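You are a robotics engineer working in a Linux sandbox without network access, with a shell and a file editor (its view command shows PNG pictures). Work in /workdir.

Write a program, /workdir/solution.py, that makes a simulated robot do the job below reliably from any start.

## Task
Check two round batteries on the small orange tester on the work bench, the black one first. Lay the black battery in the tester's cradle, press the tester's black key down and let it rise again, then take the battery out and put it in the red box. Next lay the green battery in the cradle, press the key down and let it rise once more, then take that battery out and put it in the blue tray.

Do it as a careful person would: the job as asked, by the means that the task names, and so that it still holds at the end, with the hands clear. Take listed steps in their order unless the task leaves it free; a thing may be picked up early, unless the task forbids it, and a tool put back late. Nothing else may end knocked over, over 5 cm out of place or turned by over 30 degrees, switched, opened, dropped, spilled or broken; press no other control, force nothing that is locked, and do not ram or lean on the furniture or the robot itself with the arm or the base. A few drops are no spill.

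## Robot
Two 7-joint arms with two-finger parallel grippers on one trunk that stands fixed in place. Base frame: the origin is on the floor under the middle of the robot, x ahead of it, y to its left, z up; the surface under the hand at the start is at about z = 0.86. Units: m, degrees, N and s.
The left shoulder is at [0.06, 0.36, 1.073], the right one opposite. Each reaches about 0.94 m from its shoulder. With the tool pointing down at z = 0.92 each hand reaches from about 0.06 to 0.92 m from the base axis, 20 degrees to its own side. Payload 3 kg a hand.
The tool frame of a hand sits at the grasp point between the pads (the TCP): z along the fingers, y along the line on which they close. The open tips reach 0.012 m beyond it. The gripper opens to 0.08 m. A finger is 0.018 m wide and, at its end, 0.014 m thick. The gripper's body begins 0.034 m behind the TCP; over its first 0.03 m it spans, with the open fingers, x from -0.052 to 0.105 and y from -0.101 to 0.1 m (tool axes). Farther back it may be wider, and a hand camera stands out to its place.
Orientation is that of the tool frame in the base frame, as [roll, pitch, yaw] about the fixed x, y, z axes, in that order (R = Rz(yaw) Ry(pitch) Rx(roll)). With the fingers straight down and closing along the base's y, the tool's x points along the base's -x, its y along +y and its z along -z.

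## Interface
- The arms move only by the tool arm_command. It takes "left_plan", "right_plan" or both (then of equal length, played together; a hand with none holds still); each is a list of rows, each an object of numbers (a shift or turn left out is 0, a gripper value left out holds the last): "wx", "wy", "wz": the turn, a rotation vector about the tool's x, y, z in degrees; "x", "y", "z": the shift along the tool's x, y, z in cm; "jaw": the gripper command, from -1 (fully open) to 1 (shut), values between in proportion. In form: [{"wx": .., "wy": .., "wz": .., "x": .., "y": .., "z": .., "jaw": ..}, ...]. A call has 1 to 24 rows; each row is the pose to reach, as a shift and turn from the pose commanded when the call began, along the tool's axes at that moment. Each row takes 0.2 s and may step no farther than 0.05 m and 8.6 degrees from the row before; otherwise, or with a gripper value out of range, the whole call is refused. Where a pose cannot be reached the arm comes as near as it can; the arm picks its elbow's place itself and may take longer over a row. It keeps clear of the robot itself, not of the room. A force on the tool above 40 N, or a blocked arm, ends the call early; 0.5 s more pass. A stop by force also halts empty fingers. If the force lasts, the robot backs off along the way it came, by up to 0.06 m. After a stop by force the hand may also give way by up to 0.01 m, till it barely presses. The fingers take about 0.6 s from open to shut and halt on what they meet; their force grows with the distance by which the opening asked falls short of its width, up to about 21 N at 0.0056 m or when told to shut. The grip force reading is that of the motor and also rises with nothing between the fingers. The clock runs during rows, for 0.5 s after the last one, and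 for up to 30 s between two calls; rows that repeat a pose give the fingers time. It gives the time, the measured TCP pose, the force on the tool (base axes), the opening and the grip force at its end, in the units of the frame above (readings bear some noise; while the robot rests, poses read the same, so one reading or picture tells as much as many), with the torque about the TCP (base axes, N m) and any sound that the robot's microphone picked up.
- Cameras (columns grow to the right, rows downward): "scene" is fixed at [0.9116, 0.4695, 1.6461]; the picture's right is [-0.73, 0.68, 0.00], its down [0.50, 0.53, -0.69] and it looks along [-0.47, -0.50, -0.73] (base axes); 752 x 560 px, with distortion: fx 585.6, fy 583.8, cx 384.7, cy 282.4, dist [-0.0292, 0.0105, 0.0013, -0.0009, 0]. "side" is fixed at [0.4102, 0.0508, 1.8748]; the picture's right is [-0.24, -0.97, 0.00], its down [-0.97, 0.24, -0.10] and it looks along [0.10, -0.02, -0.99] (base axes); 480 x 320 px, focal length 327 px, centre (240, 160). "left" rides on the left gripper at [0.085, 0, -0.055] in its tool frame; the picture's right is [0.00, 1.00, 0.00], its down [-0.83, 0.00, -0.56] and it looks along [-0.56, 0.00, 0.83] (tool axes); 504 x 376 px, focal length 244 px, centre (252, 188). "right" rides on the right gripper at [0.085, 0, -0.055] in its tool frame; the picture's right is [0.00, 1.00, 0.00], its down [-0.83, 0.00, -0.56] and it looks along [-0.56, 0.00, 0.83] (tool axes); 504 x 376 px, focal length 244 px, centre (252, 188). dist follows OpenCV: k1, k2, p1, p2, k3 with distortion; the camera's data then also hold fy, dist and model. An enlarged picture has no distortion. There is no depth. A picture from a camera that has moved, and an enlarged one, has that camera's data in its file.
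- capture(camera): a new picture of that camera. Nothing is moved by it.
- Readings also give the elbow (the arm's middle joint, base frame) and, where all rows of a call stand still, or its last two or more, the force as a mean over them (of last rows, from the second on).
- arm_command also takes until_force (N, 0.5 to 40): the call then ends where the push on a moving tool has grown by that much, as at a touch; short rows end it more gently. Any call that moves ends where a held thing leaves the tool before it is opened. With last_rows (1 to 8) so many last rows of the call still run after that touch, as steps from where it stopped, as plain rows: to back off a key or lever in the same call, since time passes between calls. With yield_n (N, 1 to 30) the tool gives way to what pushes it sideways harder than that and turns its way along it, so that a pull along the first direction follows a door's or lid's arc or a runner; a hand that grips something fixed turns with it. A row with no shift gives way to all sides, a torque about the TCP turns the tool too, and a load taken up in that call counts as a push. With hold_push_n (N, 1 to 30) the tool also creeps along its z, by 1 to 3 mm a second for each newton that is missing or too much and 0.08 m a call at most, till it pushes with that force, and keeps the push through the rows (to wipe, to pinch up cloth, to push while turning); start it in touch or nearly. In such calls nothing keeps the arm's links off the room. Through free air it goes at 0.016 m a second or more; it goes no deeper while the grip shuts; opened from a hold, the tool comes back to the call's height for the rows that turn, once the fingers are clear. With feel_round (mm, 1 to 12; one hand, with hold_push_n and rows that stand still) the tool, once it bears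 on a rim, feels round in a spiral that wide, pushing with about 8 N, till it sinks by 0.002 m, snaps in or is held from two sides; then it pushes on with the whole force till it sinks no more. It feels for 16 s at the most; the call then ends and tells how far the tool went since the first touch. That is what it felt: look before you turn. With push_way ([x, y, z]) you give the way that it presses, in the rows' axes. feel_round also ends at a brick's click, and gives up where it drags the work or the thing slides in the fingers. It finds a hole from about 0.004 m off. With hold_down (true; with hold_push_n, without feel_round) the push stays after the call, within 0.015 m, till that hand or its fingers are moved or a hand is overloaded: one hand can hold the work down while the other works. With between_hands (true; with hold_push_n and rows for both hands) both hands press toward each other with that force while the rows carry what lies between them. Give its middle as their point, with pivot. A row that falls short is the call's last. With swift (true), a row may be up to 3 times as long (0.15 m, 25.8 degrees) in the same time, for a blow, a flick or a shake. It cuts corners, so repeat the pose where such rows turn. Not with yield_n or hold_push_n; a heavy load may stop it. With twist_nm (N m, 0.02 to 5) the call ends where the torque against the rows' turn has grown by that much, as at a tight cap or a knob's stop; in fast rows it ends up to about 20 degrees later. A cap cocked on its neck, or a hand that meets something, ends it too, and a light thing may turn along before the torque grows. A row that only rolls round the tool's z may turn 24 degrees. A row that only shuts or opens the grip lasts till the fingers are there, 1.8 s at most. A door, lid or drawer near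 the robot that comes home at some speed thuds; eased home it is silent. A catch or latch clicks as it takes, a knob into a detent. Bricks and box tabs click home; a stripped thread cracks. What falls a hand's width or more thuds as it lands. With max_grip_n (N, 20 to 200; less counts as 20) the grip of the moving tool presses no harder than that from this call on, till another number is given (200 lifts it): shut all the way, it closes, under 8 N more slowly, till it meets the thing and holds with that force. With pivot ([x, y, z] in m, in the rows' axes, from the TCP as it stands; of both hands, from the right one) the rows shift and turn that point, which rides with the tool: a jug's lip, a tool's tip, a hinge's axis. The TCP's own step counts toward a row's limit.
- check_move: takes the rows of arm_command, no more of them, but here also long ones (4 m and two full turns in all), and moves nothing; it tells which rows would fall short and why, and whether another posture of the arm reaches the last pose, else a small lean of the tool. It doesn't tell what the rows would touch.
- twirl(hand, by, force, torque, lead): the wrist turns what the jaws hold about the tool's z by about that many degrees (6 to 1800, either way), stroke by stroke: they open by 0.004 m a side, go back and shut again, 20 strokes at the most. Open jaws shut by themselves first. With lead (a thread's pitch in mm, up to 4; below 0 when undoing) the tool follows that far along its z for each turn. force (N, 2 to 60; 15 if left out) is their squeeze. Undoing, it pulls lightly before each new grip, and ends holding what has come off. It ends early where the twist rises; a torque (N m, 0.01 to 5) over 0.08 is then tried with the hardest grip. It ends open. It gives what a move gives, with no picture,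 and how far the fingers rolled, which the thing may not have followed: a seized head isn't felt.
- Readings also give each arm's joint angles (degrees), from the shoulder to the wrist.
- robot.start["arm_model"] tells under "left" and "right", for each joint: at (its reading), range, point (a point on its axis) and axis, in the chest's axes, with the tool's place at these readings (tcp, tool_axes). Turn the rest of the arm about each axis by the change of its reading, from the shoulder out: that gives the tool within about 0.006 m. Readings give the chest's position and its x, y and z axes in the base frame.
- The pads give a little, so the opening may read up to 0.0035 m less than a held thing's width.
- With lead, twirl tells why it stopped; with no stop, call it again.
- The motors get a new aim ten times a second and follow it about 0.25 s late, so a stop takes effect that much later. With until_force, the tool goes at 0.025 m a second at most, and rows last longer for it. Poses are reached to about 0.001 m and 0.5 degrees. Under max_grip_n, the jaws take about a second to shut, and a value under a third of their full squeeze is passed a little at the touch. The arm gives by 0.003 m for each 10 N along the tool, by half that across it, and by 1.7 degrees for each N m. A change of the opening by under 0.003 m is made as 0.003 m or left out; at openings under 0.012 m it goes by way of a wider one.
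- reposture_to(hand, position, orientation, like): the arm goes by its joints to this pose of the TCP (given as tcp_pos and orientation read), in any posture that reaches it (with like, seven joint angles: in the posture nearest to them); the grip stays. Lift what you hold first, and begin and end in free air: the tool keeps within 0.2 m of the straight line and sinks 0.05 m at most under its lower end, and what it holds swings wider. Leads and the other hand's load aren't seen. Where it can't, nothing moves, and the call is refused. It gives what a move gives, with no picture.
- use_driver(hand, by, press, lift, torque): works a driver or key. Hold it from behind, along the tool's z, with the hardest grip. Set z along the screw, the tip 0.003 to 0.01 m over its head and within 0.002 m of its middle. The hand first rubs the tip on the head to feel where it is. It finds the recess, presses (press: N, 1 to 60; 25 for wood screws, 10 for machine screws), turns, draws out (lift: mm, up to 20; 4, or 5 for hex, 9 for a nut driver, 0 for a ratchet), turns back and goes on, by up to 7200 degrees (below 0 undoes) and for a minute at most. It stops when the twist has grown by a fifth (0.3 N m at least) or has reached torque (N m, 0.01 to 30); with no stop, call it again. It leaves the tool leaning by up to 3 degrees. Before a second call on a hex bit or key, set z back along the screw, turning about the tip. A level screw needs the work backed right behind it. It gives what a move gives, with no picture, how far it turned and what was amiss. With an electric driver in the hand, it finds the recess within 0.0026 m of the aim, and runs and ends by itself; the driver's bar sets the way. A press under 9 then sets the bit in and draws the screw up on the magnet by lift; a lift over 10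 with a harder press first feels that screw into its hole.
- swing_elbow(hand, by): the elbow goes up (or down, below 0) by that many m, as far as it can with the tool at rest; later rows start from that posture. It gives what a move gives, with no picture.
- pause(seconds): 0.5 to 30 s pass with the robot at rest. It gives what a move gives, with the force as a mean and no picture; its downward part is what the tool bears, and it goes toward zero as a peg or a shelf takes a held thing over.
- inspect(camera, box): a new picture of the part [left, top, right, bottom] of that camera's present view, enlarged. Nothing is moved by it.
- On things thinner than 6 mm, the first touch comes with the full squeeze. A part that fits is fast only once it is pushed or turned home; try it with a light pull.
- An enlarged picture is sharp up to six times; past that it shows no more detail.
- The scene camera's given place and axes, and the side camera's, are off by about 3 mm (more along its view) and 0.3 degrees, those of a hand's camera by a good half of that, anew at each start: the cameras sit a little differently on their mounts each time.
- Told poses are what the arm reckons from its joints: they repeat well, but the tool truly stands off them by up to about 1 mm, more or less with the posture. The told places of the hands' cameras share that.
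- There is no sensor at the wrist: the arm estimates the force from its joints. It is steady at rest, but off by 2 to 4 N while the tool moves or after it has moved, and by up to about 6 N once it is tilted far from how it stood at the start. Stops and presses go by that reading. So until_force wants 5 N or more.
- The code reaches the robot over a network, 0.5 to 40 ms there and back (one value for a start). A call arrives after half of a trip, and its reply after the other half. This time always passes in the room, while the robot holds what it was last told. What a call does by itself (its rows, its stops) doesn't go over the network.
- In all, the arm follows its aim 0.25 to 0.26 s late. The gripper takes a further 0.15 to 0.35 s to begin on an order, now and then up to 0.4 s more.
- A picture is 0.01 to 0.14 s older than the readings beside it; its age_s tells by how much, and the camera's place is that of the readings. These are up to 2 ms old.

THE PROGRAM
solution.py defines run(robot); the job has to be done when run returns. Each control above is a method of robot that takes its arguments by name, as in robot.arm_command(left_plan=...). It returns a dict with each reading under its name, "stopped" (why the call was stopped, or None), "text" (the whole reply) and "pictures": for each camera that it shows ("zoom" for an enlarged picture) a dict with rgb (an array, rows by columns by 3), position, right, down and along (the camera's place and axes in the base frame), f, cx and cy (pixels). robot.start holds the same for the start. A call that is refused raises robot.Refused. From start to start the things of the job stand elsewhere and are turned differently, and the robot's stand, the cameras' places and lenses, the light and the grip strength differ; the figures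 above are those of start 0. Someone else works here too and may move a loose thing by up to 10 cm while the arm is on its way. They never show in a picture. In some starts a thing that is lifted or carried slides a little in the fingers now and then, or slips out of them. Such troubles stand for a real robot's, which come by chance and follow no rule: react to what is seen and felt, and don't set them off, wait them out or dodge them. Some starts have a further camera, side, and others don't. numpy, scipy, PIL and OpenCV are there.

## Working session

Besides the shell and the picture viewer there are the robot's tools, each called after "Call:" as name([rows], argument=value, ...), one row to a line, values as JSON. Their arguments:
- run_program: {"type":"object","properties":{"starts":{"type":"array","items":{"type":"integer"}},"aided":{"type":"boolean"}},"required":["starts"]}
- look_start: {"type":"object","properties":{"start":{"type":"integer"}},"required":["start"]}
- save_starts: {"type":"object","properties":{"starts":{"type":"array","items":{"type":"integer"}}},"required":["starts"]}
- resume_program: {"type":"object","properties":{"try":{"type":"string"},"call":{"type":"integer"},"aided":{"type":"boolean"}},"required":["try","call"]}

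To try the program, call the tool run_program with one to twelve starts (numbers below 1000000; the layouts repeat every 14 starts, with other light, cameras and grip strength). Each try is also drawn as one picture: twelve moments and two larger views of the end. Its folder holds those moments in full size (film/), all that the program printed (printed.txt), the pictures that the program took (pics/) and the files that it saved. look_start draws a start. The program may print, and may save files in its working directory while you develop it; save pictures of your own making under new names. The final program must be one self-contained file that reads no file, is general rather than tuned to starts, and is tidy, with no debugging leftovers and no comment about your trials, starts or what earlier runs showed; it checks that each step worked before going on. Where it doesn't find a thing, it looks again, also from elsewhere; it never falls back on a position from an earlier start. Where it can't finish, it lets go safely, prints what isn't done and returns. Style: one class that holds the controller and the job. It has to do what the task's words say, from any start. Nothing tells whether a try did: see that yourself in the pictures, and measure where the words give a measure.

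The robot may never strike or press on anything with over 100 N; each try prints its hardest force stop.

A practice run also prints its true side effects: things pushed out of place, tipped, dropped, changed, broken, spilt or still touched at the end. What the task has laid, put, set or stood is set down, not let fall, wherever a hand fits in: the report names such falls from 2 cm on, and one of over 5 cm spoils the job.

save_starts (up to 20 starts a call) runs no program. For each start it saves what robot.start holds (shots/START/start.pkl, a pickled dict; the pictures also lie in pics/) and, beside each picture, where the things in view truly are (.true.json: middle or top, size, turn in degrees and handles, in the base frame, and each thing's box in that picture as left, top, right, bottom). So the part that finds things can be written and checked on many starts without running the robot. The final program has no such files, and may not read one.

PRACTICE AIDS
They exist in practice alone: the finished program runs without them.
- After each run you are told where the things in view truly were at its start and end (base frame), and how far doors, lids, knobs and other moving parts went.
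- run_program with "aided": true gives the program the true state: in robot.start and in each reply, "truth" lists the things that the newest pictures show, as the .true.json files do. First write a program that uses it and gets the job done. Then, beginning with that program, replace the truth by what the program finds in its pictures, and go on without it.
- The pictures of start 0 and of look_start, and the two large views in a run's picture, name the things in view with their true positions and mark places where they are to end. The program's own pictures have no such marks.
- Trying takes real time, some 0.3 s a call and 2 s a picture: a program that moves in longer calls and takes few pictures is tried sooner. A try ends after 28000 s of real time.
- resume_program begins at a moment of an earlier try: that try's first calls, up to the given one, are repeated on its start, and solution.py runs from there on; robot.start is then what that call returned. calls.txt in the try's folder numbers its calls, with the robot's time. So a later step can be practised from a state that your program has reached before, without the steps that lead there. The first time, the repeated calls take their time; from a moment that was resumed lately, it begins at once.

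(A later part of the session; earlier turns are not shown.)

View /workdir/runs/015_start1/film.png

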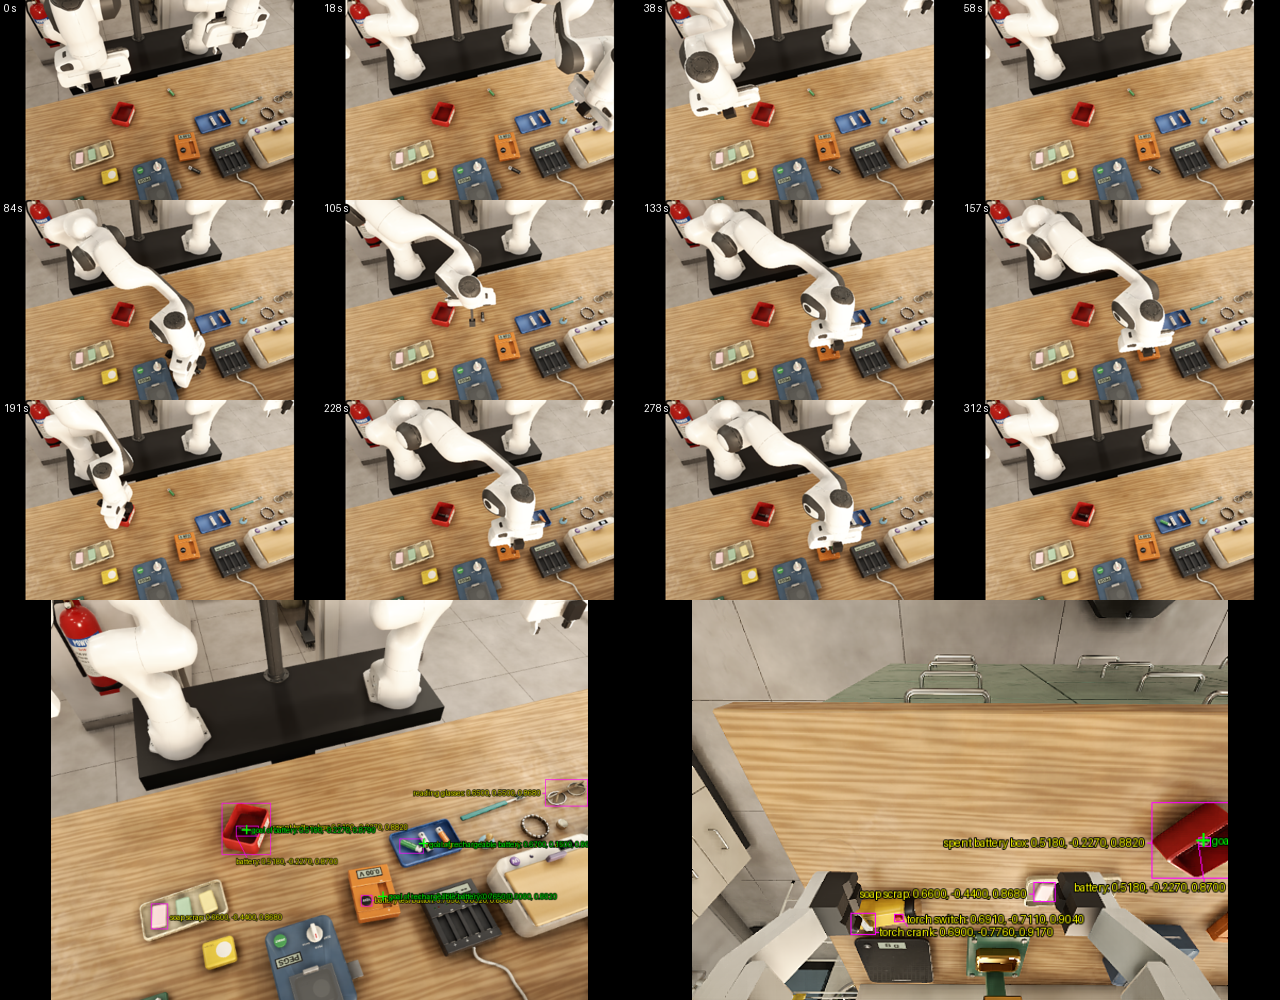

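Call:
run_program(starts=[44,45,46,47,48,49,50,51,52,53,54,55], aided=true)

```text
start 44: the program ran to its end; ended at 250 s after 147 calls; force stops 0; side effects: none; picture: runs/016_start44/film.png
truly, at the start (base frame, m): battery middle [0.557, 0.113, 0.867], turned 116.0 degrees; battery tester cradle top [0.765, -0.042, 0.882], turned -98.0 degrees; battery test button middle [0.765, -0.082, 0.888], slid to -0.0 (shut 0.0, open 0.003); spent battery box middle [0.589, -0.138, 0.882], turned -34.0 degrees; rechargeable battery middle [0.457, 0.088, 0.867], turned 127.0 degrees; battery tray top [0.67, 0.1, 0.863], turned -90.0 degrees; uv steriliser start button middle [0.797, 0.225, 0.934], slid to -0.0 (shut 0.0, open 0.003); toothbrush middle [0.63, 0.302, 0.867], turned 94.0 degrees; baby soother middle [0.71, 0.235, 0.878], turned 110.0 degrees; rechargeable battery middle [0.67, 0.145, 0.87], turned -174.0 degrees; link bracelet middle [0.71, 0.365, 0.865], turned 90.0 degrees; ultrasonic cleaner start button middle [0.775, 0.502, 0.98], slid to -0.0 (shut 0.0, open 0.003); rechargeable battery middle [0.67, 0.1, 0.87], turned -177.0 degrees; uv steriliser lid middle [0.87, 0.3, 0.939], turned to -0.0 degrees (shut 0.0, open 105.0); battery tray middle [0.67, 0.1, 0.868], turned -90.0 degrees; label word dial middle [0.808, -0.204, 0.927], turned to -0.0 degrees (shut -60.0, open 60.0)
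truly, at the end (base frame, m): battery middle [0.59, -0.137, 0.87], turned 57.0 degrees; battery tester cradle top [0.765, -0.042, 0.882], turned -98.0 degrees; battery test button middle [0.765, -0.082, 0.888], slid to -0.0 (shut 0.0, open 0.003); spent battery box middle [0.589, -0.138, 0.882], turned -34.0 degrees; rechargeable battery middle [0.67, 0.066, 0.87], turned 60.0 degrees; battery tray top [0.67, 0.1, 0.863], turned -90.0 degrees; reading glasses middle [0.65, 0.5, 0.868], turned 98.0 degrees; soap scrap middle [0.66, -0.49, 0.868], turned 82.0 degrees; soap scrap middle [0.66, -0.44, 0.868], turned 90.0 degrees; soap scrap dish middle [0.66, -0.44, 0.867], turned -87.0 degrees
truly, parts that move: battery test button slides from 0 (shut) to 3 (open) mm: -0 at the start, -0 to 3 on the way, -0 at the end; uv steriliser start button slides from 0 (shut) to 3 (open) mm: -0 at the start, -0 to -0 on the way, -0 at the end; ultrasonic cleaner start button slides from 0 (shut) to 3 (open) mm: -0 at the start, -0 to -0 on the way, -0 at the end; uv steriliser lid turns from 0 (shut) to 105 (open) degrees: -0 at the start, -0 to -0 on the way, -0 at the end; label word dial turns from -60 (shut) to 60 (open) degrees: -0 at the start, -0 to -0 on the way, -0 at the end; bench inner left top drawer slides from 0 (shut) to 347 (open) mm: 0 at the start, 0 to 0 on the way, 0 at the end; ultrasonic cleaner lid turns from 0 (shut) to 105 (open) degrees: -0 at the start, -0 to -0 on the way, -0 at the end; print button slides from 0 (shut) to 3 (open) mm: -0 at the start, -0 to -0 on the way, -0 at the end
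[ 243.7] Both batteries are checked and put away.

start 45: the program ran to its end; ended at 257 s after 146 calls; force stops 0; side effects: none; picture: runs/016_start45/film.png
truly, at the start (base frame, m): battery middle [0.561, -0.088, 0.867], turned 79.0 degrees; battery tester cradle top [0.765, 0.008, 0.882], turned -98.0 degrees; battery test button middle [0.765, -0.032, 0.888], slid to -0.0 (shut 0.0, open 0.003); spent battery box middle [0.468, -0.219, 0.882], turned 81.0 degrees; rechargeable battery middle [0.544, 0.097, 0.867], turned 37.0 degrees; battery tray top [0.67, 0.15, 0.863], turned -90.0 degrees; rechargeable battery middle [0.67, 0.195, 0.87], turned -174.0 degrees; rechargeable battery middle [0.67, 0.15, 0.87], turned -177.0 degrees; battery tray middle [0.67, 0.15, 0.868], turned -90.0 degrees; toothbrush middle [0.63, 0.352, 0.867], turned 94.0 degrees; baby soother middle [0.71, 0.285, 0.878], turned 110.0 degrees; uv steriliser start button middle [0.797, 0.275, 0.934], slid to -0.0 (shut 0.0, open 0.003); soap scrap middle [0.66, -0.34, 0.868], turned 98.0 degrees; soap scrap middle [0.66, -0.39, 0.868], turned 90.0 degrees; soap scrap dish middle [0.66, -0.39, 0.867], turned -87.0 degrees; link bracelet middle [0.71, 0.415, 0.865], turned 90.0 degrees
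truly, at the end (base frame, m): battery middle [0.468, -0.219, 0.87], turned 22.0 degrees; battery tester cradle top [0.765, 0.008, 0.882], turned -98.0 degrees; battery test button middle [0.765, -0.032, 0.888], slid to -0.0 (shut 0.0, open 0.003); spent battery box middle [0.468, -0.219, 0.882], turned 81.0 degrees; rechargeable battery middle [0.67, 0.13, 0.87], turned 0.0 degrees; battery tray top [0.67, 0.15, 0.863], turned -90.0 degrees; reading glasses middle [0.65, 0.55, 0.868], turned 98.0 degrees; nine-volt battery middle [0.65, 0.71, 0.868], turned -100.0 degrees; torch switch middle [0.691, -0.711, 0.904], slid to -0.0 (shut 0.0, open 0.012); soap scrap middle [0.66, -0.44, 0.868], turned 82.0 degrees
truly, parts that move: battery test button slides from 0 (shut) to 3 (open) mm: -0 at the start, -0 to 3 on the way, -0 at the end; uv steriliser start button slides from 0 (shut) to 3 (open) mm: -0 at the start, -0 to -0 on the way, -0 at the end; uv steriliser lid turns from 0 (shut) to 105 (open) degrees: -0 at the start, -0 to -0 on the way, -0 at the end; bench inner left top drawer slides from 0 (shut) to 347 (open) mm: 0 at the start, 0 to 0 on the way, 0 at the end; ultrasonic cleaner start button slides from 0 (shut) to 3 (open) mm: -0 at the start, -0 to -0 on the way, -0 at the end; label word dial turns from -60 (shut) to 60 (open) degrees: -0 at the start, -0 to -0 on the way, -0 at the end; print button slides from 0 (shut) to 3 (open) mm: -0 at the start, -0 to -0 on the way, -0 at the end; label printer lid turns from 0 (shut) to 105 (open) degrees: -0 at the start, -0 to -0 on the way, -0 at the end
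[ 251.4] Both batteries are checked and put away.

start 46: the program ran to its end; ended at 249 s after 143 calls; force stops 0; side effects: none; picture: runs/016_start46/film.png
truly, at the start (base frame, m): battery middle [0.489, -0.077, 0.867], turned 153.0 degrees; battery tester cradle top [0.765, 0.008, 0.882], turned -98.0 degrees; battery test button middle [0.765, -0.032, 0.888], slid to -0.0 (shut 0.0, open 0.003); spent battery box middle [0.53, -0.304, 0.882], turned 127.0 degrees; rechargeable battery middle [0.403, 0.069, 0.867], turned 120.0 degrees; battery tray top [0.67, 0.15, 0.863], turned -90.0 degrees; uv steriliser start button middle [0.797, 0.275, 0.934], slid to -0.0 (shut 0.0, open 0.003); rechargeable battery middle [0.67, 0.195, 0.87], turned -174.0 degrees; rechargeable battery middle [0.67, 0.15, 0.87], turned -177.0 degrees; battery tray middle [0.67, 0.15, 0.868], turned -90.0 degrees; baby soother middle [0.71, 0.285, 0.878], turned 110.0 degrees; toothbrush middle [0.63, 0.352, 0.867], turned 94.0 degrees; battery charger middle [0.85, 0.135, 0.876], turned -90.0 degrees; uv steriliser lid middle [0.87, 0.35, 0.939], turned to -0.0 degrees (shut 0.0, open 105.0); battery tester middle [0.75, -0.01, 0.875], turned -98.0 degrees; uv steriliser box middle [0.856, 0.35, 0.897], turned -90.0 degrees
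truly, at the end (base frame, m): battery middle [0.53, -0.304, 0.87], turned 52.0 degrees; battery tester cradle top [0.765, 0.008, 0.882], turned -98.0 degrees; battery test button middle [0.765, -0.033, 0.888], slid to -0.0 (shut 0.0, open 0.003); spent battery box middle [0.53, -0.304, 0.882], turned 127.0 degrees; rechargeable battery middle [0.671, 0.109, 0.87], turned 45.0 degrees; battery tray top [0.67, 0.15, 0.863], turned -90.0 degrees; torch switch middle [0.691, -0.711, 0.904], slid to -0.0 (shut 0.0, open 0.012); soap scrap middle [0.66, -0.44, 0.868], turned 82.0 degrees; torch crank middle [0.69, -0.776, 0.917], turned to 0.0 degrees (shut 0.0, open 360.0)
truly, parts that move: battery test button slides from 0 (shut) to 3 (open) mm: -0 at the start, -0 to 3 on the way, -0 at the end; uv steriliser start button slides from 0 (shut) to 3 (open) mm: -0 at the start, -0 to -0 on the way, -0 at the end; uv steriliser lid turns from 0 (shut) to 105 (open) degrees: -0 at the start, -0 to -0 on the way, -0 at the end; torch switch slides from 0 (shut) to 12 (open) mm: -0 at the start, -0 to -0 on the way, -0 at the end; torch crank turns from 0 (shut) to 360 (open) degrees: 0 at the start, 0 to 0 on the way, 0 at the end; bench inner left top drawer slides from 0 (shut) to 347 (open) mm: 0 at the start, 0 to 0 on the way, 0 at the end; ultrasonic cleaner start button slides from 0 (shut) to 3 (open) mm: -0 at the start, -0 to -0 on the way, -0 at the end; label word dial turns from -60 (shut) to 60 (open) degrees: -0 at the start, -0 to -0 on the way, -0 at the end
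[ 241.5] Both batteries are checked and put away.

start 47: the program ran to its end; ended at 263 s after 150 calls; force stops 0; side effects: none; picture: runs/016_start47/film.png
truly, at the start (base frame, m): battery middle [0.694, -0.133, 0.867], turned -179.0 degrees; battery tester cradle top [0.765, 0.008, 0.882], turned -98.0 degrees; battery test button middle [0.765, -0.032, 0.888], slid to -0.0 (shut 0.0, open 0.003); spent battery box middle [0.48, -0.072, 0.882], turned 165.0 degrees; rechargeable battery middle [0.445, 0.123, 0.867], turned 55.0 degrees; battery tray top [0.67, 0.15, 0.863], turned -90.0 degrees; rechargeable battery middle [0.67, 0.195, 0.87], turned -174.0 degrees; soap scrap middle [0.66, -0.34, 0.868], turned 98.0 degrees; rechargeable battery middle [0.67, 0.15, 0.87], turned -177.0 degrees; soap scrap middle [0.66, -0.39, 0.868], turned 90.0 degrees; toothbrush middle [0.63, 0.352, 0.867], turned 94.0 degrees; battery tray middle [0.67, 0.15, 0.868], turned -90.0 degrees; soap scrap dish middle [0.66, -0.39, 0.867], turned -87.0 degrees; baby soother middle [0.71, 0.285, 0.878], turned 110.0 degrees; soap scrap middle [0.66, -0.44, 0.868], turned 82.0 degrees; print button middle [0.8, -0.218, 0.919], slid to -0.0 (shut 0.0, open 0.003)
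truly, at the end (base frame, m): battery middle [0.48, -0.071, 0.87], turned 75.0 degrees; battery tester cradle top [0.765, 0.008, 0.882], turned -98.0 degrees; battery test button middle [0.765, -0.032, 0.888], slid to -0.0 (shut 0.0, open 0.003); spent battery box middle [0.48, -0.072, 0.882], turned 165.0 degrees; rechargeable battery middle [0.67, 0.13, 0.87], turned 0.0 degrees; battery tray top [0.67, 0.15, 0.863], turned -90.0 degrees; reading glasses middle [0.65, 0.55, 0.868], turned 98.0 degrees; torch switch middle [0.691, -0.71, 0.904], slid to -0.0 (shut 0.0, open 0.012); soap scrap middle [0.66, -0.44, 0.868], turned 82.0 degrees; torch crank middle [0.691, -0.776, 0.917], turned to 0.0 degrees (shut 0.0, open 360.0)
truly, parts that move: battery test button slides from 0 (shut) to 3 (open) mm: -0 at the start, -0 to 3 on the way, -0 at the end; print button slides from 0 (shut) to 3 (open) mm: -0 at the start, -0 to -0 on the way, -0 at the end; uv steriliser start button slides from 0 (shut) to 3 (open) mm: -0 at the start, -0 to -0 on the way, -0 at the end; uv steriliser lid turns from 0 (shut) to 105 (open) degrees: -0 at the start, -0 to -0 on the way, -0 at the end; bench inner left top drawer slides from 0 (shut) to 347 (open) mm: 0 at the start, 0 to 0 on the way, 0 at the end; ultrasonic cleaner start button slides from 0 (shut) to 3 (open) mm: -0 at the start, -0 to -0 on the way, -0 at the end; label word dial turns from -60 (shut) to 60 (open) degrees: -0 at the start, -0 to -0 on the way, -0 at the end; label printer lid turns from 0 (shut) to 105 (open) degrees: -0 at the start, -0 to -0 on the way, -0 at the end
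[ 257.1] Both batteries are checked and put away.

start 48: the program ran to its end; ended at 242 s after 150 calls; force stops 0; side effects: none; picture: runs/016_start48/film.png
truly, at the start (base frame, m): battery middle [0.482, -0.05, 0.867], turned -129.0 degrees; battery tester cradle top [0.815, 0.058, 0.882], turned -98.0 degrees; battery test button middle [0.815, 0.018, 0.888], slid to -0.0 (shut 0.0, open 0.003); spent battery box middle [0.677, 0.001, 0.882], turned -90.0 degrees; rechargeable battery middle [0.431, 0.065, 0.867], turned -23.0 degrees; battery tray top [0.72, 0.2, 0.863], turned -90.0 degrees; toothbrush middle [0.68, 0.402, 0.867], turned 94.0 degrees; rechargeable battery middle [0.72, 0.245, 0.87], turned -174.0 degrees; soap scrap middle [0.71, -0.29, 0.868], turned 98.0 degrees; rechargeable battery middle [0.72, 0.2, 0.87], turned -177.0 degrees; battery tray middle [0.72, 0.2, 0.868], turned -90.0 degrees; baby soother middle [0.76, 0.335, 0.878], turned 110.0 degrees; soap scrap middle [0.71, -0.34, 0.868], turned 90.0 degrees; soap scrap dish middle [0.71, -0.34, 0.867], turned -87.0 degrees; soap scrap middle [0.71, -0.39, 0.868], turned 82.0 degrees; print button middle [0.85, -0.168, 0.919], slid to -0.0 (shut 0.0, open 0.003)
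truly, at the end (base frame, m): battery middle [0.678, 0.001, 0.87], turned -30.0 degrees; battery tester cradle top [0.815, 0.058, 0.882], turned -98.0 degrees; battery test button middle [0.815, 0.018, 0.888], slid to -0.0 (shut 0.0, open 0.003); spent battery box middle [0.677, 0.001, 0.882], turned -90.0 degrees; rechargeable battery middle [0.721, 0.158, 0.87], turned -45.0 degrees; battery tray top [0.72, 0.2, 0.863], turned -90.0 degrees; reading glasses middle [0.7, 0.6, 0.868], turned 98.0 degrees
truly, parts that move: battery test button slides from 0 (shut) to 3 (open) mm: -0 at the start, -0 to 3 on the way, -0 at the end; print button slides from 0 (shut) to 3 (open) mm: -0 at the start, -0 to -0 on the way, -0 at the end; uv steriliser start button slides from 0 (shut) to 3 (open) mm: -0 at the start, -0 to -0 on the way, -0 at the end; uv steriliser lid turns from 0 (shut) to 105 (open) degrees: -0 at the start, -0 to -0 on the way, -0 at the end; label word dial turns from -60 (shut) to 60 (open) degrees: -0 at the start, -0 to -0 on the way, -0 at the end; label printer lid turns from 0 (shut) to 105 (open) degrees: -0 at the start, -0 to -0 on the way, -0 at the end; torch switch slides from 0 (shut) to 12 (open) mm: -0 at the start, -0 to -0 on the way, -0 at the end; press ram slides from 0 (shut) to 80 (open) mm: -0 at the start, -0 to -0 on the way, -0 at the end
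[ 236.5] Both batteries are checked and put away.

start 49: the program ran to its end; ended at 256 s after 149 calls; force stops 0; side effects: none; picture: runs/016_start49/film.png
truly, at the start (base frame, m): battery middle [0.621, -0.143, 0.867], turned 94.0 degrees; battery tester cradle top [0.765, -0.042, 0.882], turned -98.0 degrees; battery test button middle [0.765, -0.082, 0.888], slid to -0.0 (shut 0.0, open 0.003); spent battery box middle [0.563, -0.245, 0.882], turned -15.0 degrees; rechargeable battery middle [0.373, 0.177, 0.867], turned -112.0 degrees; battery tray top [0.67, 0.1, 0.863], turned -90.0 degrees; soap scrap middle [0.66, -0.39, 0.868], turned 98.0 degrees; uv steriliser start button middle [0.797, 0.225, 0.934], slid to -0.0 (shut 0.0, open 0.003); soap scrap middle [0.66, -0.44, 0.868], turned 90.0 degrees; soap scrap dish middle [0.66, -0.44, 0.867], turned -87.0 degrees; baby soother middle [0.71, 0.235, 0.878], turned 110.0 degrees; soap scrap middle [0.66, -0.49, 0.868], turned 82.0 degrees; rechargeable battery middle [0.67, 0.145, 0.87], turned -174.0 degrees; toothbrush middle [0.63, 0.302, 0.867], turned 94.0 degrees; uv steriliser lid middle [0.87, 0.3, 0.939], turned to -0.0 degrees (shut 0.0, open 105.0); print button middle [0.8, -0.268, 0.919], slid to -0.0 (shut 0.0, open 0.003)
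truly, at the end (base frame, m): battery middle [0.563, -0.246, 0.87], turned 45.0 degrees; battery tester cradle top [0.765, -0.041, 0.882], turned -98.0 degrees; battery test button middle [0.765, -0.082, 0.888], slid to -0.0 (shut 0.0, open 0.003); spent battery box middle [0.563, -0.245, 0.882], turned -15.0 degrees; rechargeable battery middle [0.67, 0.066, 0.87], turned 60.0 degrees; battery tray top [0.67, 0.1, 0.863], turned -90.0 degrees; nine-volt battery middle [0.65, 0.66, 0.868], turned -100.0 degrees; reading glasses middle [0.65, 0.5, 0.868], turned 98.0 degrees; soap scrap middle [0.66, -0.49, 0.868], turned 82.0 degrees; soap scrap middle [0.66, -0.44, 0.868], turned 90.0 degrees; soap scrap dish middle [0.66, -0.44, 0.867], turned -87.0 degrees; smoke detector test button middle [0.659, 0.809, 0.896], slid to -0.0 (shut 0.0, open 0.003)
truly, parts that move: battery test button slides from 0 (shut) to 3 (open) mm: -0 at the start, -0 to 3 on the way, -0 at the end; uv steriliser start button slides from 0 (shut) to 3 (open) mm: -0 at the start, -0 to -0 on the way, -0 at the end; uv steriliser lid turns from 0 (shut) to 105 (open) degrees: -0 at the start, -0 to -0 on the way, -0 at the end; print button slides from 0 (shut) to 3 (open) mm: -0 at the start, -0 to -0 on the way, -0 at the end; ultrasonic cleaner start button slides from 0 (shut) to 3 (open) mm: -0 at the start, -0 to -0 on the way, -0 at the end; smoke detector test button slides from 0 (shut) to 3 (open) mm: -0 at the start, -0 to -0 on the way, -0 at the end; bench inner left top drawer slides from 0 (shut) to 347 (open) mm: 0 at the start, 0 to 0 on the way, 0 at the end; ultrasonic cleaner lid turns from 0 (shut) to 105 (open) degrees: -0 at the start, -0 to -0 on the way, -0 at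 the end
[ 249.2] Both batteries are checked and put away.

start 50: the program ran to its end; ended at 262 s after 145 calls; force stops 0; side effects: none; picture: runs/016_start50/film.png
truly, at the start (base frame, m): battery middle [0.46, -0.18, 0.867], turned 118.0 degrees; battery tester cradle top [0.715, 0.008, 0.882], turned -98.0 degrees; battery test button middle [0.715, -0.032, 0.888], slid to -0.0 (shut 0.0, open 0.003); spent battery box middle [0.632, -0.185, 0.882], turned 66.0 degrees; rechargeable battery middle [0.321, 0.046, 0.867], turned 112.0 degrees; battery tray top [0.62, 0.15, 0.863], turned -90.0 degrees; print button middle [0.75, -0.218, 0.919], slid to -0.0 (shut 0.0, open 0.003); label word dial middle [0.758, -0.154, 0.927], turned to -0.0 degrees (shut -60.0, open 60.0); soap scrap middle [0.61, -0.34, 0.868], turned 98.0 degrees; rechargeable battery middle [0.62, 0.195, 0.87], turned -174.0 degrees; soap scrap middle [0.61, -0.39, 0.868], turned 90.0 degrees; rechargeable battery middle [0.62, 0.15, 0.87], turned -177.0 degrees; soap scrap dish middle [0.61, -0.39, 0.867], turned -87.0 degrees; battery tray middle [0.62, 0.15, 0.868], turned -90.0 degrees; tape cassette middle [0.72, -0.335, 0.87], turned -90.0 degrees; toothbrush middle [0.58, 0.352, 0.867], turned 94.0 degrees
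truly, at the end (base frame, m): battery middle [0.632, -0.184, 0.87], turned 6.0 degrees; battery tester cradle top [0.715, 0.008, 0.882], turned -98.0 degrees; battery test button middle [0.715, -0.032, 0.888], slid to -0.0 (shut 0.0, open 0.003); spent battery box middle [0.632, -0.185, 0.882], turned 66.0 degrees; rechargeable battery middle [0.62, 0.11, 0.87], turned 60.0 degrees; battery tray top [0.62, 0.15, 0.863], turned -90.0 degrees; torch switch middle [0.641, -0.711, 0.904], slid to -0.0 (shut 0.0, open 0.012); soap scrap middle [0.61, -0.44, 0.868], turned 82.0 degrees; torch crank middle [0.64, -0.776, 0.917], turned to 0.0 degrees (shut 0.0, open 360.0); toothbrush middle [0.58, 0.352, 0.867], turned 94.0 degrees; wind-up torch middle [0.658, -0.743, 0.883], turned -75.0 degrees; soap scrap middle [0.61, -0.39, 0.868], turned 90.0 degrees; soap scrap dish middle [0.61, -0.39, 0.867], turned -87.0 degrees; bench far right top drawer middle [0.475, -0.62, 0.706], slid to 0.0 (shut 0.0, open 0.347)
truly, parts that move: battery test button slides from 0 (shut) to 3 (open) mm: -0 at the start, -0 to 3 on the way, -0 at the end; print button slides from 0 (shut) to 3 (open) mm: -0 at the start, -0 to -0 on the way, -0 at the end; label word dial turns from -60 (shut) to 60 (open) degrees: -0 at the start, -0 to -0 on the way, -0 at the end; torch switch slides from 0 (shut) to 12 (open) mm: -0 at the start, -0 to -0 on the way, -0 at the end; uv steriliser start button slides from 0 (shut) to 3 (open) mm: -0 at the start, -0 to -0 on the way, -0 at the end; torch crank turns from 0 (shut) to 360 (open) degrees: 0 at the start, 0 to 0 on the way, 0 at the end; ultrasonic cleaner start button slides from 0 (shut) to 3 (open) mm: -0 at the start, -0 to -0 on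 the way, -0 at the end; uv steriliser lid turns from 0 (shut) to 105 (open) degrees: -0 at the start, -0 to -0 on the way, -0 at the end
[ 255.2] Both batteries are checked and put away.

start 51: the program ran to its end; ended at 256 s after 145 calls; force stops 0; side effects: none; picture: runs/016_start51/film.png
truly, at the start (base frame, m): battery middle [0.43, -0.164, 0.867], turned 47.0 degrees; battery tester cradle top [0.715, 0.008, 0.882], turned -98.0 degrees; battery test button middle [0.715, -0.032, 0.888], slid to -0.0 (shut 0.0, open 0.003); spent battery box middle [0.584, -0.102, 0.882], turned -89.0 degrees; rechargeable battery middle [0.469, 0.25, 0.867], turned 47.0 degrees; battery tray top [0.62, 0.15, 0.863], turned -90.0 degrees; print button middle [0.75, -0.218, 0.919], slid to -0.0 (shut 0.0, open 0.003); soap scrap middle [0.61, -0.34, 0.868], turned 98.0 degrees; label word dial middle [0.758, -0.154, 0.927], turned to -0.0 degrees (shut -60.0, open 60.0); soap scrap middle [0.61, -0.39, 0.868], turned 90.0 degrees; tape cassette middle [0.72, -0.335, 0.87], turned -90.0 degrees; soap scrap dish middle [0.61, -0.39, 0.867], turned -87.0 degrees; soap scrap middle [0.61, -0.44, 0.868], turned 82.0 degrees; label printer middle [0.81, -0.167, 0.889], turned -90.0 degrees; rechargeable battery middle [0.62, 0.195, 0.87], turned -174.0 degrees; label printer lid middle [0.848, -0.18, 0.923], turned to -0.0 degrees (shut 0.0, open 105.0)
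truly, at the end (base frame, m): battery middle [0.584, -0.102, 0.87], turned 31.0 degrees; battery tester cradle top [0.715, 0.009, 0.882], turned -98.0 degrees; battery test button middle [0.715, -0.032, 0.888], slid to -0.0 (shut 0.0, open 0.003); spent battery box middle [0.584, -0.102, 0.882], turned -89.0 degrees; rechargeable battery middle [0.62, 0.109, 0.87], turned 60.0 degrees; battery tray top [0.62, 0.15, 0.863], turned -90.0 degrees; reading glasses middle [0.6, 0.55, 0.868], turned 98.0 degrees; torch switch middle [0.641, -0.71, 0.904], slid to -0.0 (shut 0.0, open 0.012); soap scrap middle [0.61, -0.44, 0.868], turned 82.0 degrees; torch crank middle [0.641, -0.776, 0.917], turned to 0.0 degrees (shut 0.0, open 360.0); toothbrush middle [0.58, 0.352, 0.867], turned 94.0 degrees; wind-up torch middle [0.658, -0.742, 0.883], turned -75.0 degrees; soap scrap middle [0.61, -0.39, 0.868], turned 90.0 degrees; soap scrap dish middle [0.61, -0.39, 0.867], turned -87.0 degrees; bench far right top drawer middle [0.475, -0.62, 0.706], slid to 0.0 (shut 0.0, open 0.347)
truly, parts that move: battery test button slides from 0 (shut) to 3 (open) mm: -0 at the start, -0 to 3 on the way, -0 at the end; print button slides from 0 (shut) to 3 (open) mm: -0 at the start, -0 to -0 on the way, -0 at the end; label word dial turns from -60 (shut) to 60 (open) degrees: -0 at the start, -0 to -0 on the way, -0 at the end; label printer lid turns from 0 (shut) to 105 (open) degrees: -0 at the start, -0 to -0 on the way, -0 at the end; uv steriliser start button slides from 0 (shut) to 3 (open) mm: -0 at the start, -0 to -0 on the way, -0 at the end; uv steriliser lid turns from 0 (shut) to 105 (open) degrees: -0 at the start, -0 to -0 on the way, -0 at the end; ultrasonic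 cleaner start button slides from 0 (shut) to 3 (open) mm: -0 at the start, -0 to -0 on the way, -0 at the end; bench inner right top drawer slides from 0 (shut) to 347 (open) mm: 0 at the start, 0 to 0 on the way, 0 at the end
[ 249.3] Both batteries are checked and put away.

start 52: the program ran to its end; ended at 263 s after 155 calls; force stops 0; side effects: none; picture: runs/016_start52/film.png
truly, at the start (base frame, m): battery middle [0.452, -0.133, 0.867], turned -64.0 degrees; battery tester cradle top [0.765, 0.008, 0.882], turned -98.0 degrees; battery test button middle [0.765, -0.032, 0.888], slid to -0.0 (shut 0.0, open 0.003); spent battery box middle [0.638, -0.214, 0.882], turned -34.0 degrees; rechargeable battery middle [0.535, 0.046, 0.867], turned 65.0 degrees; battery tray top [0.67, 0.15, 0.863], turned -90.0 degrees; soap scrap middle [0.66, -0.34, 0.868], turned 98.0 degrees; soap scrap middle [0.66, -0.39, 0.868], turned 90.0 degrees; soap scrap dish middle [0.66, -0.39, 0.867], turned -87.0 degrees; soap scrap middle [0.66, -0.44, 0.868], turned 82.0 degrees; print button middle [0.8, -0.218, 0.919], slid to -0.0 (shut 0.0, open 0.003); tape cassette middle [0.77, -0.335, 0.87], turned -90.0 degrees; label word dial middle [0.808, -0.154, 0.927], turned to -0.0 degrees (shut -60.0, open 60.0); uv steriliser start button middle [0.797, 0.275, 0.934], slid to -0.0 (shut 0.0, open 0.003); rechargeable battery middle [0.67, 0.195, 0.87], turned -174.0 degrees; toothbrush middle [0.63, 0.352, 0.867], turned 94.0 degrees
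truly, at the end (base frame, m): battery middle [0.638, -0.213, 0.87], turned 56.0 degrees; battery tester cradle top [0.765, 0.009, 0.882], turned -98.0 degrees; battery test button middle [0.765, -0.032, 0.888], slid to -0.0 (shut 0.0, open 0.003); spent battery box middle [0.638, -0.214, 0.882], turned -34.0 degrees; rechargeable battery middle [0.67, 0.115, 0.87], turned 44.0 degrees; battery tray top [0.67, 0.15, 0.863], turned -90.0 degrees; reading glasses middle [0.65, 0.55, 0.868], turned 98.0 degrees; torch switch middle [0.691, -0.71, 0.904], slid to -0.0 (shut 0.0, open 0.012); soap scrap middle [0.66, -0.44, 0.868], turned 82.0 degrees; torch crank middle [0.691, -0.776, 0.917], turned to 0.0 degrees (shut 0.0, open 360.0)
truly, parts that move: battery test button slides from 0 (shut) to 3 (open) mm: -0 at the start, -0 to 3 on the way, -0 at the end; print button slides from 0 (shut) to 3 (open) mm: -0 at the start, -0 to -0 on the way, -0 at the end; label word dial turns from -60 (shut) to 60 (open) degrees: -0 at the start, -0 to -0 on the way, -0 at the end; uv steriliser start button slides from 0 (shut) to 3 (open) mm: -0 at the start, -0 to -0 on the way, -0 at the end; uv steriliser lid turns from 0 (shut) to 105 (open) degrees: -0 at the start, -0 to -0 on the way, -0 at the end; ultrasonic cleaner start button slides from 0 (shut) to 3 (open) mm: -0 at the start, -0 to -0 on the way, -0 at the end; bench inner left top drawer slides from 0 (shut) to 347 (open) mm: 0 at the start, 0 to 0 on the way, 0 at the end; label printer lid turns from 0 (shut) to 105 (open) degrees: -0 at the start, -0 to -0 on the way, -0 at the end
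[ 256.2] Both batteries are checked and put away.

start 53: the program ran to its end; ended at 269 s after 162 calls; force stops 0; side effects: none; picture: runs/016_start53/film.png
truly, at the start (base frame, m): battery middle [0.681, -0.197, 0.867], turned -134.0 degrees; battery tester cradle top [0.765, 0.008, 0.882], turned -98.0 degrees; battery test button middle [0.765, -0.032, 0.888], slid to -0.0 (shut 0.0, open 0.003); spent battery box middle [0.475, -0.286, 0.882], turned -25.0 degrees; rechargeable battery middle [0.432, 0.131, 0.867], turned 49.0 degrees; battery tray top [0.67, 0.15, 0.863], turned -90.0 degrees; rechargeable battery middle [0.67, 0.15, 0.87], turned -177.0 degrees; rechargeable battery middle [0.67, 0.195, 0.87], turned -174.0 degrees; battery tray middle [0.67, 0.15, 0.868], turned -90.0 degrees; baby soother middle [0.71, 0.285, 0.878], turned 110.0 degrees; uv steriliser start button middle [0.797, 0.275, 0.934], slid to -0.0 (shut 0.0, open 0.003); toothbrush middle [0.63, 0.352, 0.867], turned 94.0 degrees; battery tester middle [0.75, -0.01, 0.875], turned -98.0 degrees; soap scrap middle [0.66, -0.34, 0.868], turned 98.0 degrees; battery charger middle [0.85, 0.135, 0.876], turned -90.0 degrees; soap scrap middle [0.66, -0.39, 0.868], turned 90.0 degrees
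truly, at the end (base frame, m): battery middle [0.475, -0.285, 0.87], turned 49.0 degrees; battery tester cradle top [0.765, 0.008, 0.882], turned -98.0 degrees; battery test button middle [0.765, -0.032, 0.888], slid to -0.0 (shut 0.0, open 0.003); spent battery box middle [0.475, -0.286, 0.882], turned -25.0 degrees; rechargeable battery middle [0.67, 0.109, 0.87], turned 45.0 degrees; battery tray top [0.67, 0.15, 0.863], turned -90.0 degrees; reading glasses middle [0.65, 0.55, 0.868], turned 98.0 degrees; nine-volt battery middle [0.65, 0.71, 0.868], turned -100.0 degrees; torch switch middle [0.691, -0.71, 0.904], slid to -0.0 (shut 0.0, open 0.012); soap scrap middle [0.66, -0.44, 0.868], turned 82.0 degrees
truly, parts that move: battery test button slides from 0 (shut) to 3 (open) mm: -0 at the start, -0 to 3 on the way, -0 at the end; uv steriliser start button slides from 0 (shut) to 3 (open) mm: -0 at the start, -0 to -0 on the way, -0 at the end; uv steriliser lid turns from 0 (shut) to 105 (open) degrees: -0 at the start, -0 to -0 on the way, -0 at the end; bench inner left top drawer slides from 0 (shut) to 347 (open) mm: 0 at the start, 0 to 0 on the way, 0 at the end; ultrasonic cleaner start button slides from 0 (shut) to 3 (open) mm: -0 at the start, -0 to -0 on the way, -0 at the end; label word dial turns from -60 (shut) to 60 (open) degrees: -0 at the start, -0 to -0 on the way, -0 at the end; print button slides from 0 (shut) to 3 (open) mm: -0 at the start, -0 to -0 on the way, -0 at the end; label printer lid turns from 0 (shut) to 105 (open) degrees: -0 at the start, -0 to -0 on the way, -0 at the end
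[ 262.8] Both batteries are checked and put away.

start 54: the program ran to its end; ended at 670 s after 351 calls; force stops 1, the hardest at 40 N; side effects: none; picture: runs/016_start54/film.png
truly, at the start (base frame, m): battery middle [0.718, -0.257, 0.867], turned -80.0 degrees; battery tester cradle top [0.765, -0.042, 0.882], turned -98.0 degrees; battery test button middle [0.765, -0.082, 0.888], slid to -0.0 (shut 0.0, open 0.003); spent battery box middle [0.591, -0.276, 0.882], turned 8.0 degrees; rechargeable battery middle [0.479, -0.146, 0.867], turned 164.0 degrees; battery tray top [0.67, 0.1, 0.863], turned -90.0 degrees; rechargeable battery middle [0.67, 0.145, 0.87], turned -174.0 degrees; rechargeable battery middle [0.67, 0.1, 0.87], turned -177.0 degrees; battery tray middle [0.67, 0.1, 0.868], turned -90.0 degrees; toothbrush middle [0.63, 0.302, 0.867], turned 94.0 degrees; baby soother middle [0.71, 0.235, 0.878], turned 110.0 degrees; uv steriliser start button middle [0.797, 0.225, 0.934], slid to -0.0 (shut 0.0, open 0.003); soap scrap middle [0.66, -0.39, 0.868], turned 98.0 degrees; link bracelet middle [0.71, 0.365, 0.865], turned 90.0 degrees; soap scrap middle [0.66, -0.44, 0.868], turned 90.0 degrees; soap scrap dish middle [0.66, -0.44, 0.867], turned -87.0 degrees
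truly, at the end (base frame, m): battery middle [0.591, -0.277, 0.87], turned 68.0 degrees; battery tester cradle top [0.765, -0.041, 0.882], turned -98.0 degrees; battery test button middle [0.765, -0.082, 0.888], slid to -0.0 (shut 0.0, open 0.003); spent battery box middle [0.591, -0.276, 0.882], turned 8.0 degrees; rechargeable battery middle [0.671, 0.062, 0.87], turned 120.0 degrees; battery tray top [0.672, 0.098, 0.863], turned -90.0 degrees; nine-volt battery middle [0.65, 0.66, 0.868], turned -100.0 degrees; reading glasses middle [0.65, 0.5, 0.868], turned 98.0 degrees; soap scrap middle [0.66, -0.49, 0.868], turned 82.0 degrees; soap scrap middle [0.66, -0.44, 0.868], turned 90.0 degrees; soap scrap dish middle [0.66, -0.44, 0.867], turned -87.0 degrees; torch switch middle [0.691, -0.761, 0.904], slid to -0.0 (shut 0.0, open 0.012); smoke detector test button middle [0.659, 0.809, 0.896], slid to -0.0 (shut 0.0, open 0.003)
truly, parts that move: battery test button slides from 0 (shut) to 3 (open) mm: -0 at the start, -0 to 3 on the way, -0 at the end; uv steriliser start button slides from 0 (shut) to 3 (open) mm: -0 at the start, -0 to -0 on the way, -0 at the end; torch switch slides from 0 (shut) to 12 (open) mm: -0 at the start, -0 to -0 on the way, -0 at the end; smoke detector test button slides from 0 (shut) to 3 (open) mm: -0 at the start, -0 to -0 on the way, -0 at the end; bench inner left top drawer slides from 0 (shut) to 347 (open) mm: 0 at the start, 0 to 0 on the way, 0 at the end; ultrasonic cleaner start button slides from 0 (shut) to 3 (open) mm: -0 at the start, -0 to -0 on the way, -0 at the end; uv steriliser lid turns from 0 (shut) to 105 (open) degrees: -0 at the start, -0 to -0 on the way, -0 at the end; label word dial turns from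 -60 (shut) to 60 (open) degrees: -0 at the start, -0 to -0 on the way, -0 at the end
[ 284.3] Looking again because the right arm stopped (stopped in row 5 (right hand): the force on the tool passed its limit at 40 N (the readings are from after the stop); the commanded pose is now th
[ 343.1] Looking again because the right arm stopped (stopped in row 13 (right hand): the held thing left the tool; the commanded pose is now the measured one).
[ 398.9] Looking again because there is no room to grasp the green battery.
[ 509.9] Looking again because the green battery is not to be seen.
[ 664.5] Both batteries are checked and put away.

start 55: the program ran to its end; ended at 301 s after 174 calls; force stops 0; side effects: none; picture: runs/016_start55/film.png
truly, at the start (base frame, m): battery middle [0.445, -0.041, 0.867], turned -143.0 degrees; battery tester cradle top [0.765, -0.042, 0.882], turned -98.0 degrees; battery test button middle [0.765, -0.082, 0.888], slid to -0.0 (shut 0.0, open 0.003); spent battery box middle [0.492, -0.119, 0.882], turned 179.0 degrees; rechargeable battery middle [0.39, 0.075, 0.867], turned -32.0 degrees; battery tray top [0.67, 0.1, 0.863], turned -90.0 degrees; print button middle [0.8, -0.268, 0.919], slid to -0.0 (shut 0.0, open 0.003); soap scrap middle [0.66, -0.39, 0.868], turned 98.0 degrees; label word dial middle [0.808, -0.204, 0.927], turned to -0.0 degrees (shut -60.0, open 60.0); soap scrap middle [0.66, -0.44, 0.868], turned 90.0 degrees; soap scrap dish middle [0.66, -0.44, 0.867], turned -87.0 degrees; tape cassette middle [0.77, -0.385, 0.87], turned -90.0 degrees; rechargeable battery middle [0.67, 0.145, 0.87], turned -174.0 degrees; rechargeable battery middle [0.67, 0.1, 0.87], turned -177.0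 degrees; battery tray middle [0.67, 0.1, 0.868], turned -90.0 degrees; soap scrap middle [0.66, -0.49, 0.868], turned 82.0 degrees
truly, at the end (base frame, m): battery middle [0.492, -0.118, 0.87], turned 74.0 degrees; battery tester cradle top [0.765, -0.041, 0.882], turned -98.0 degrees; battery test button middle [0.765, -0.082, 0.888], slid to -0.0 (shut 0.0, open 0.003); spent battery box middle [0.492, -0.119, 0.882], turned 179.0 degrees; rechargeable battery middle [0.67, 0.059, 0.87], turned 60.0 degrees; battery tray top [0.67, 0.1, 0.863], turned -90.0 degrees; nine-volt battery middle [0.65, 0.66, 0.868], turned -100.0 degrees; reading glasses middle [0.65, 0.5, 0.868], turned 98.0 degrees; soap scrap middle [0.66, -0.49, 0.868], turned 82.0 degrees; soap scrap middle [0.66, -0.44, 0.868], turned 90.0 degrees; soap scrap dish middle [0.66, -0.44, 0.867], turned -87.0 degrees
truly, parts that move: battery test button slides from 0 (shut) to 3 (open) mm: -0 at the start, -0 to 3 on the way, -0 at the end; print button slides from 0 (shut) to 3 (open) mm: -0 at the start, -0 to -0 on the way, -0 at the end; label word dial turns from -60 (shut) to 60 (open) degrees: -0 at the start, -0 to -0 on the way, -0 at the end; uv steriliser start button slides from 0 (shut) to 3 (open) mm: -0 at the start, -0 to -0 on the way, -0 at the end; uv steriliser lid turns from 0 (shut) to 105 (open) degrees: -0 at the start, -0 to -0 on the way, -0 at the end; bench inner left top drawer slides from 0 (shut) to 347 (open) mm: 0 at the start, 0 to 0 on the way, 0 at the end; ultrasonic cleaner lid turns from 0 (shut) to 105 (open) degrees: -0 at the start, -0 to -0 on the way, -0 at the end; bench inner right top drawer slides from 0 (shut) to 347 (open) mm: 0 at the start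, 0 to 0 on the way, 0 at the end
[ 294.8] Both batteries are checked and put away.
```

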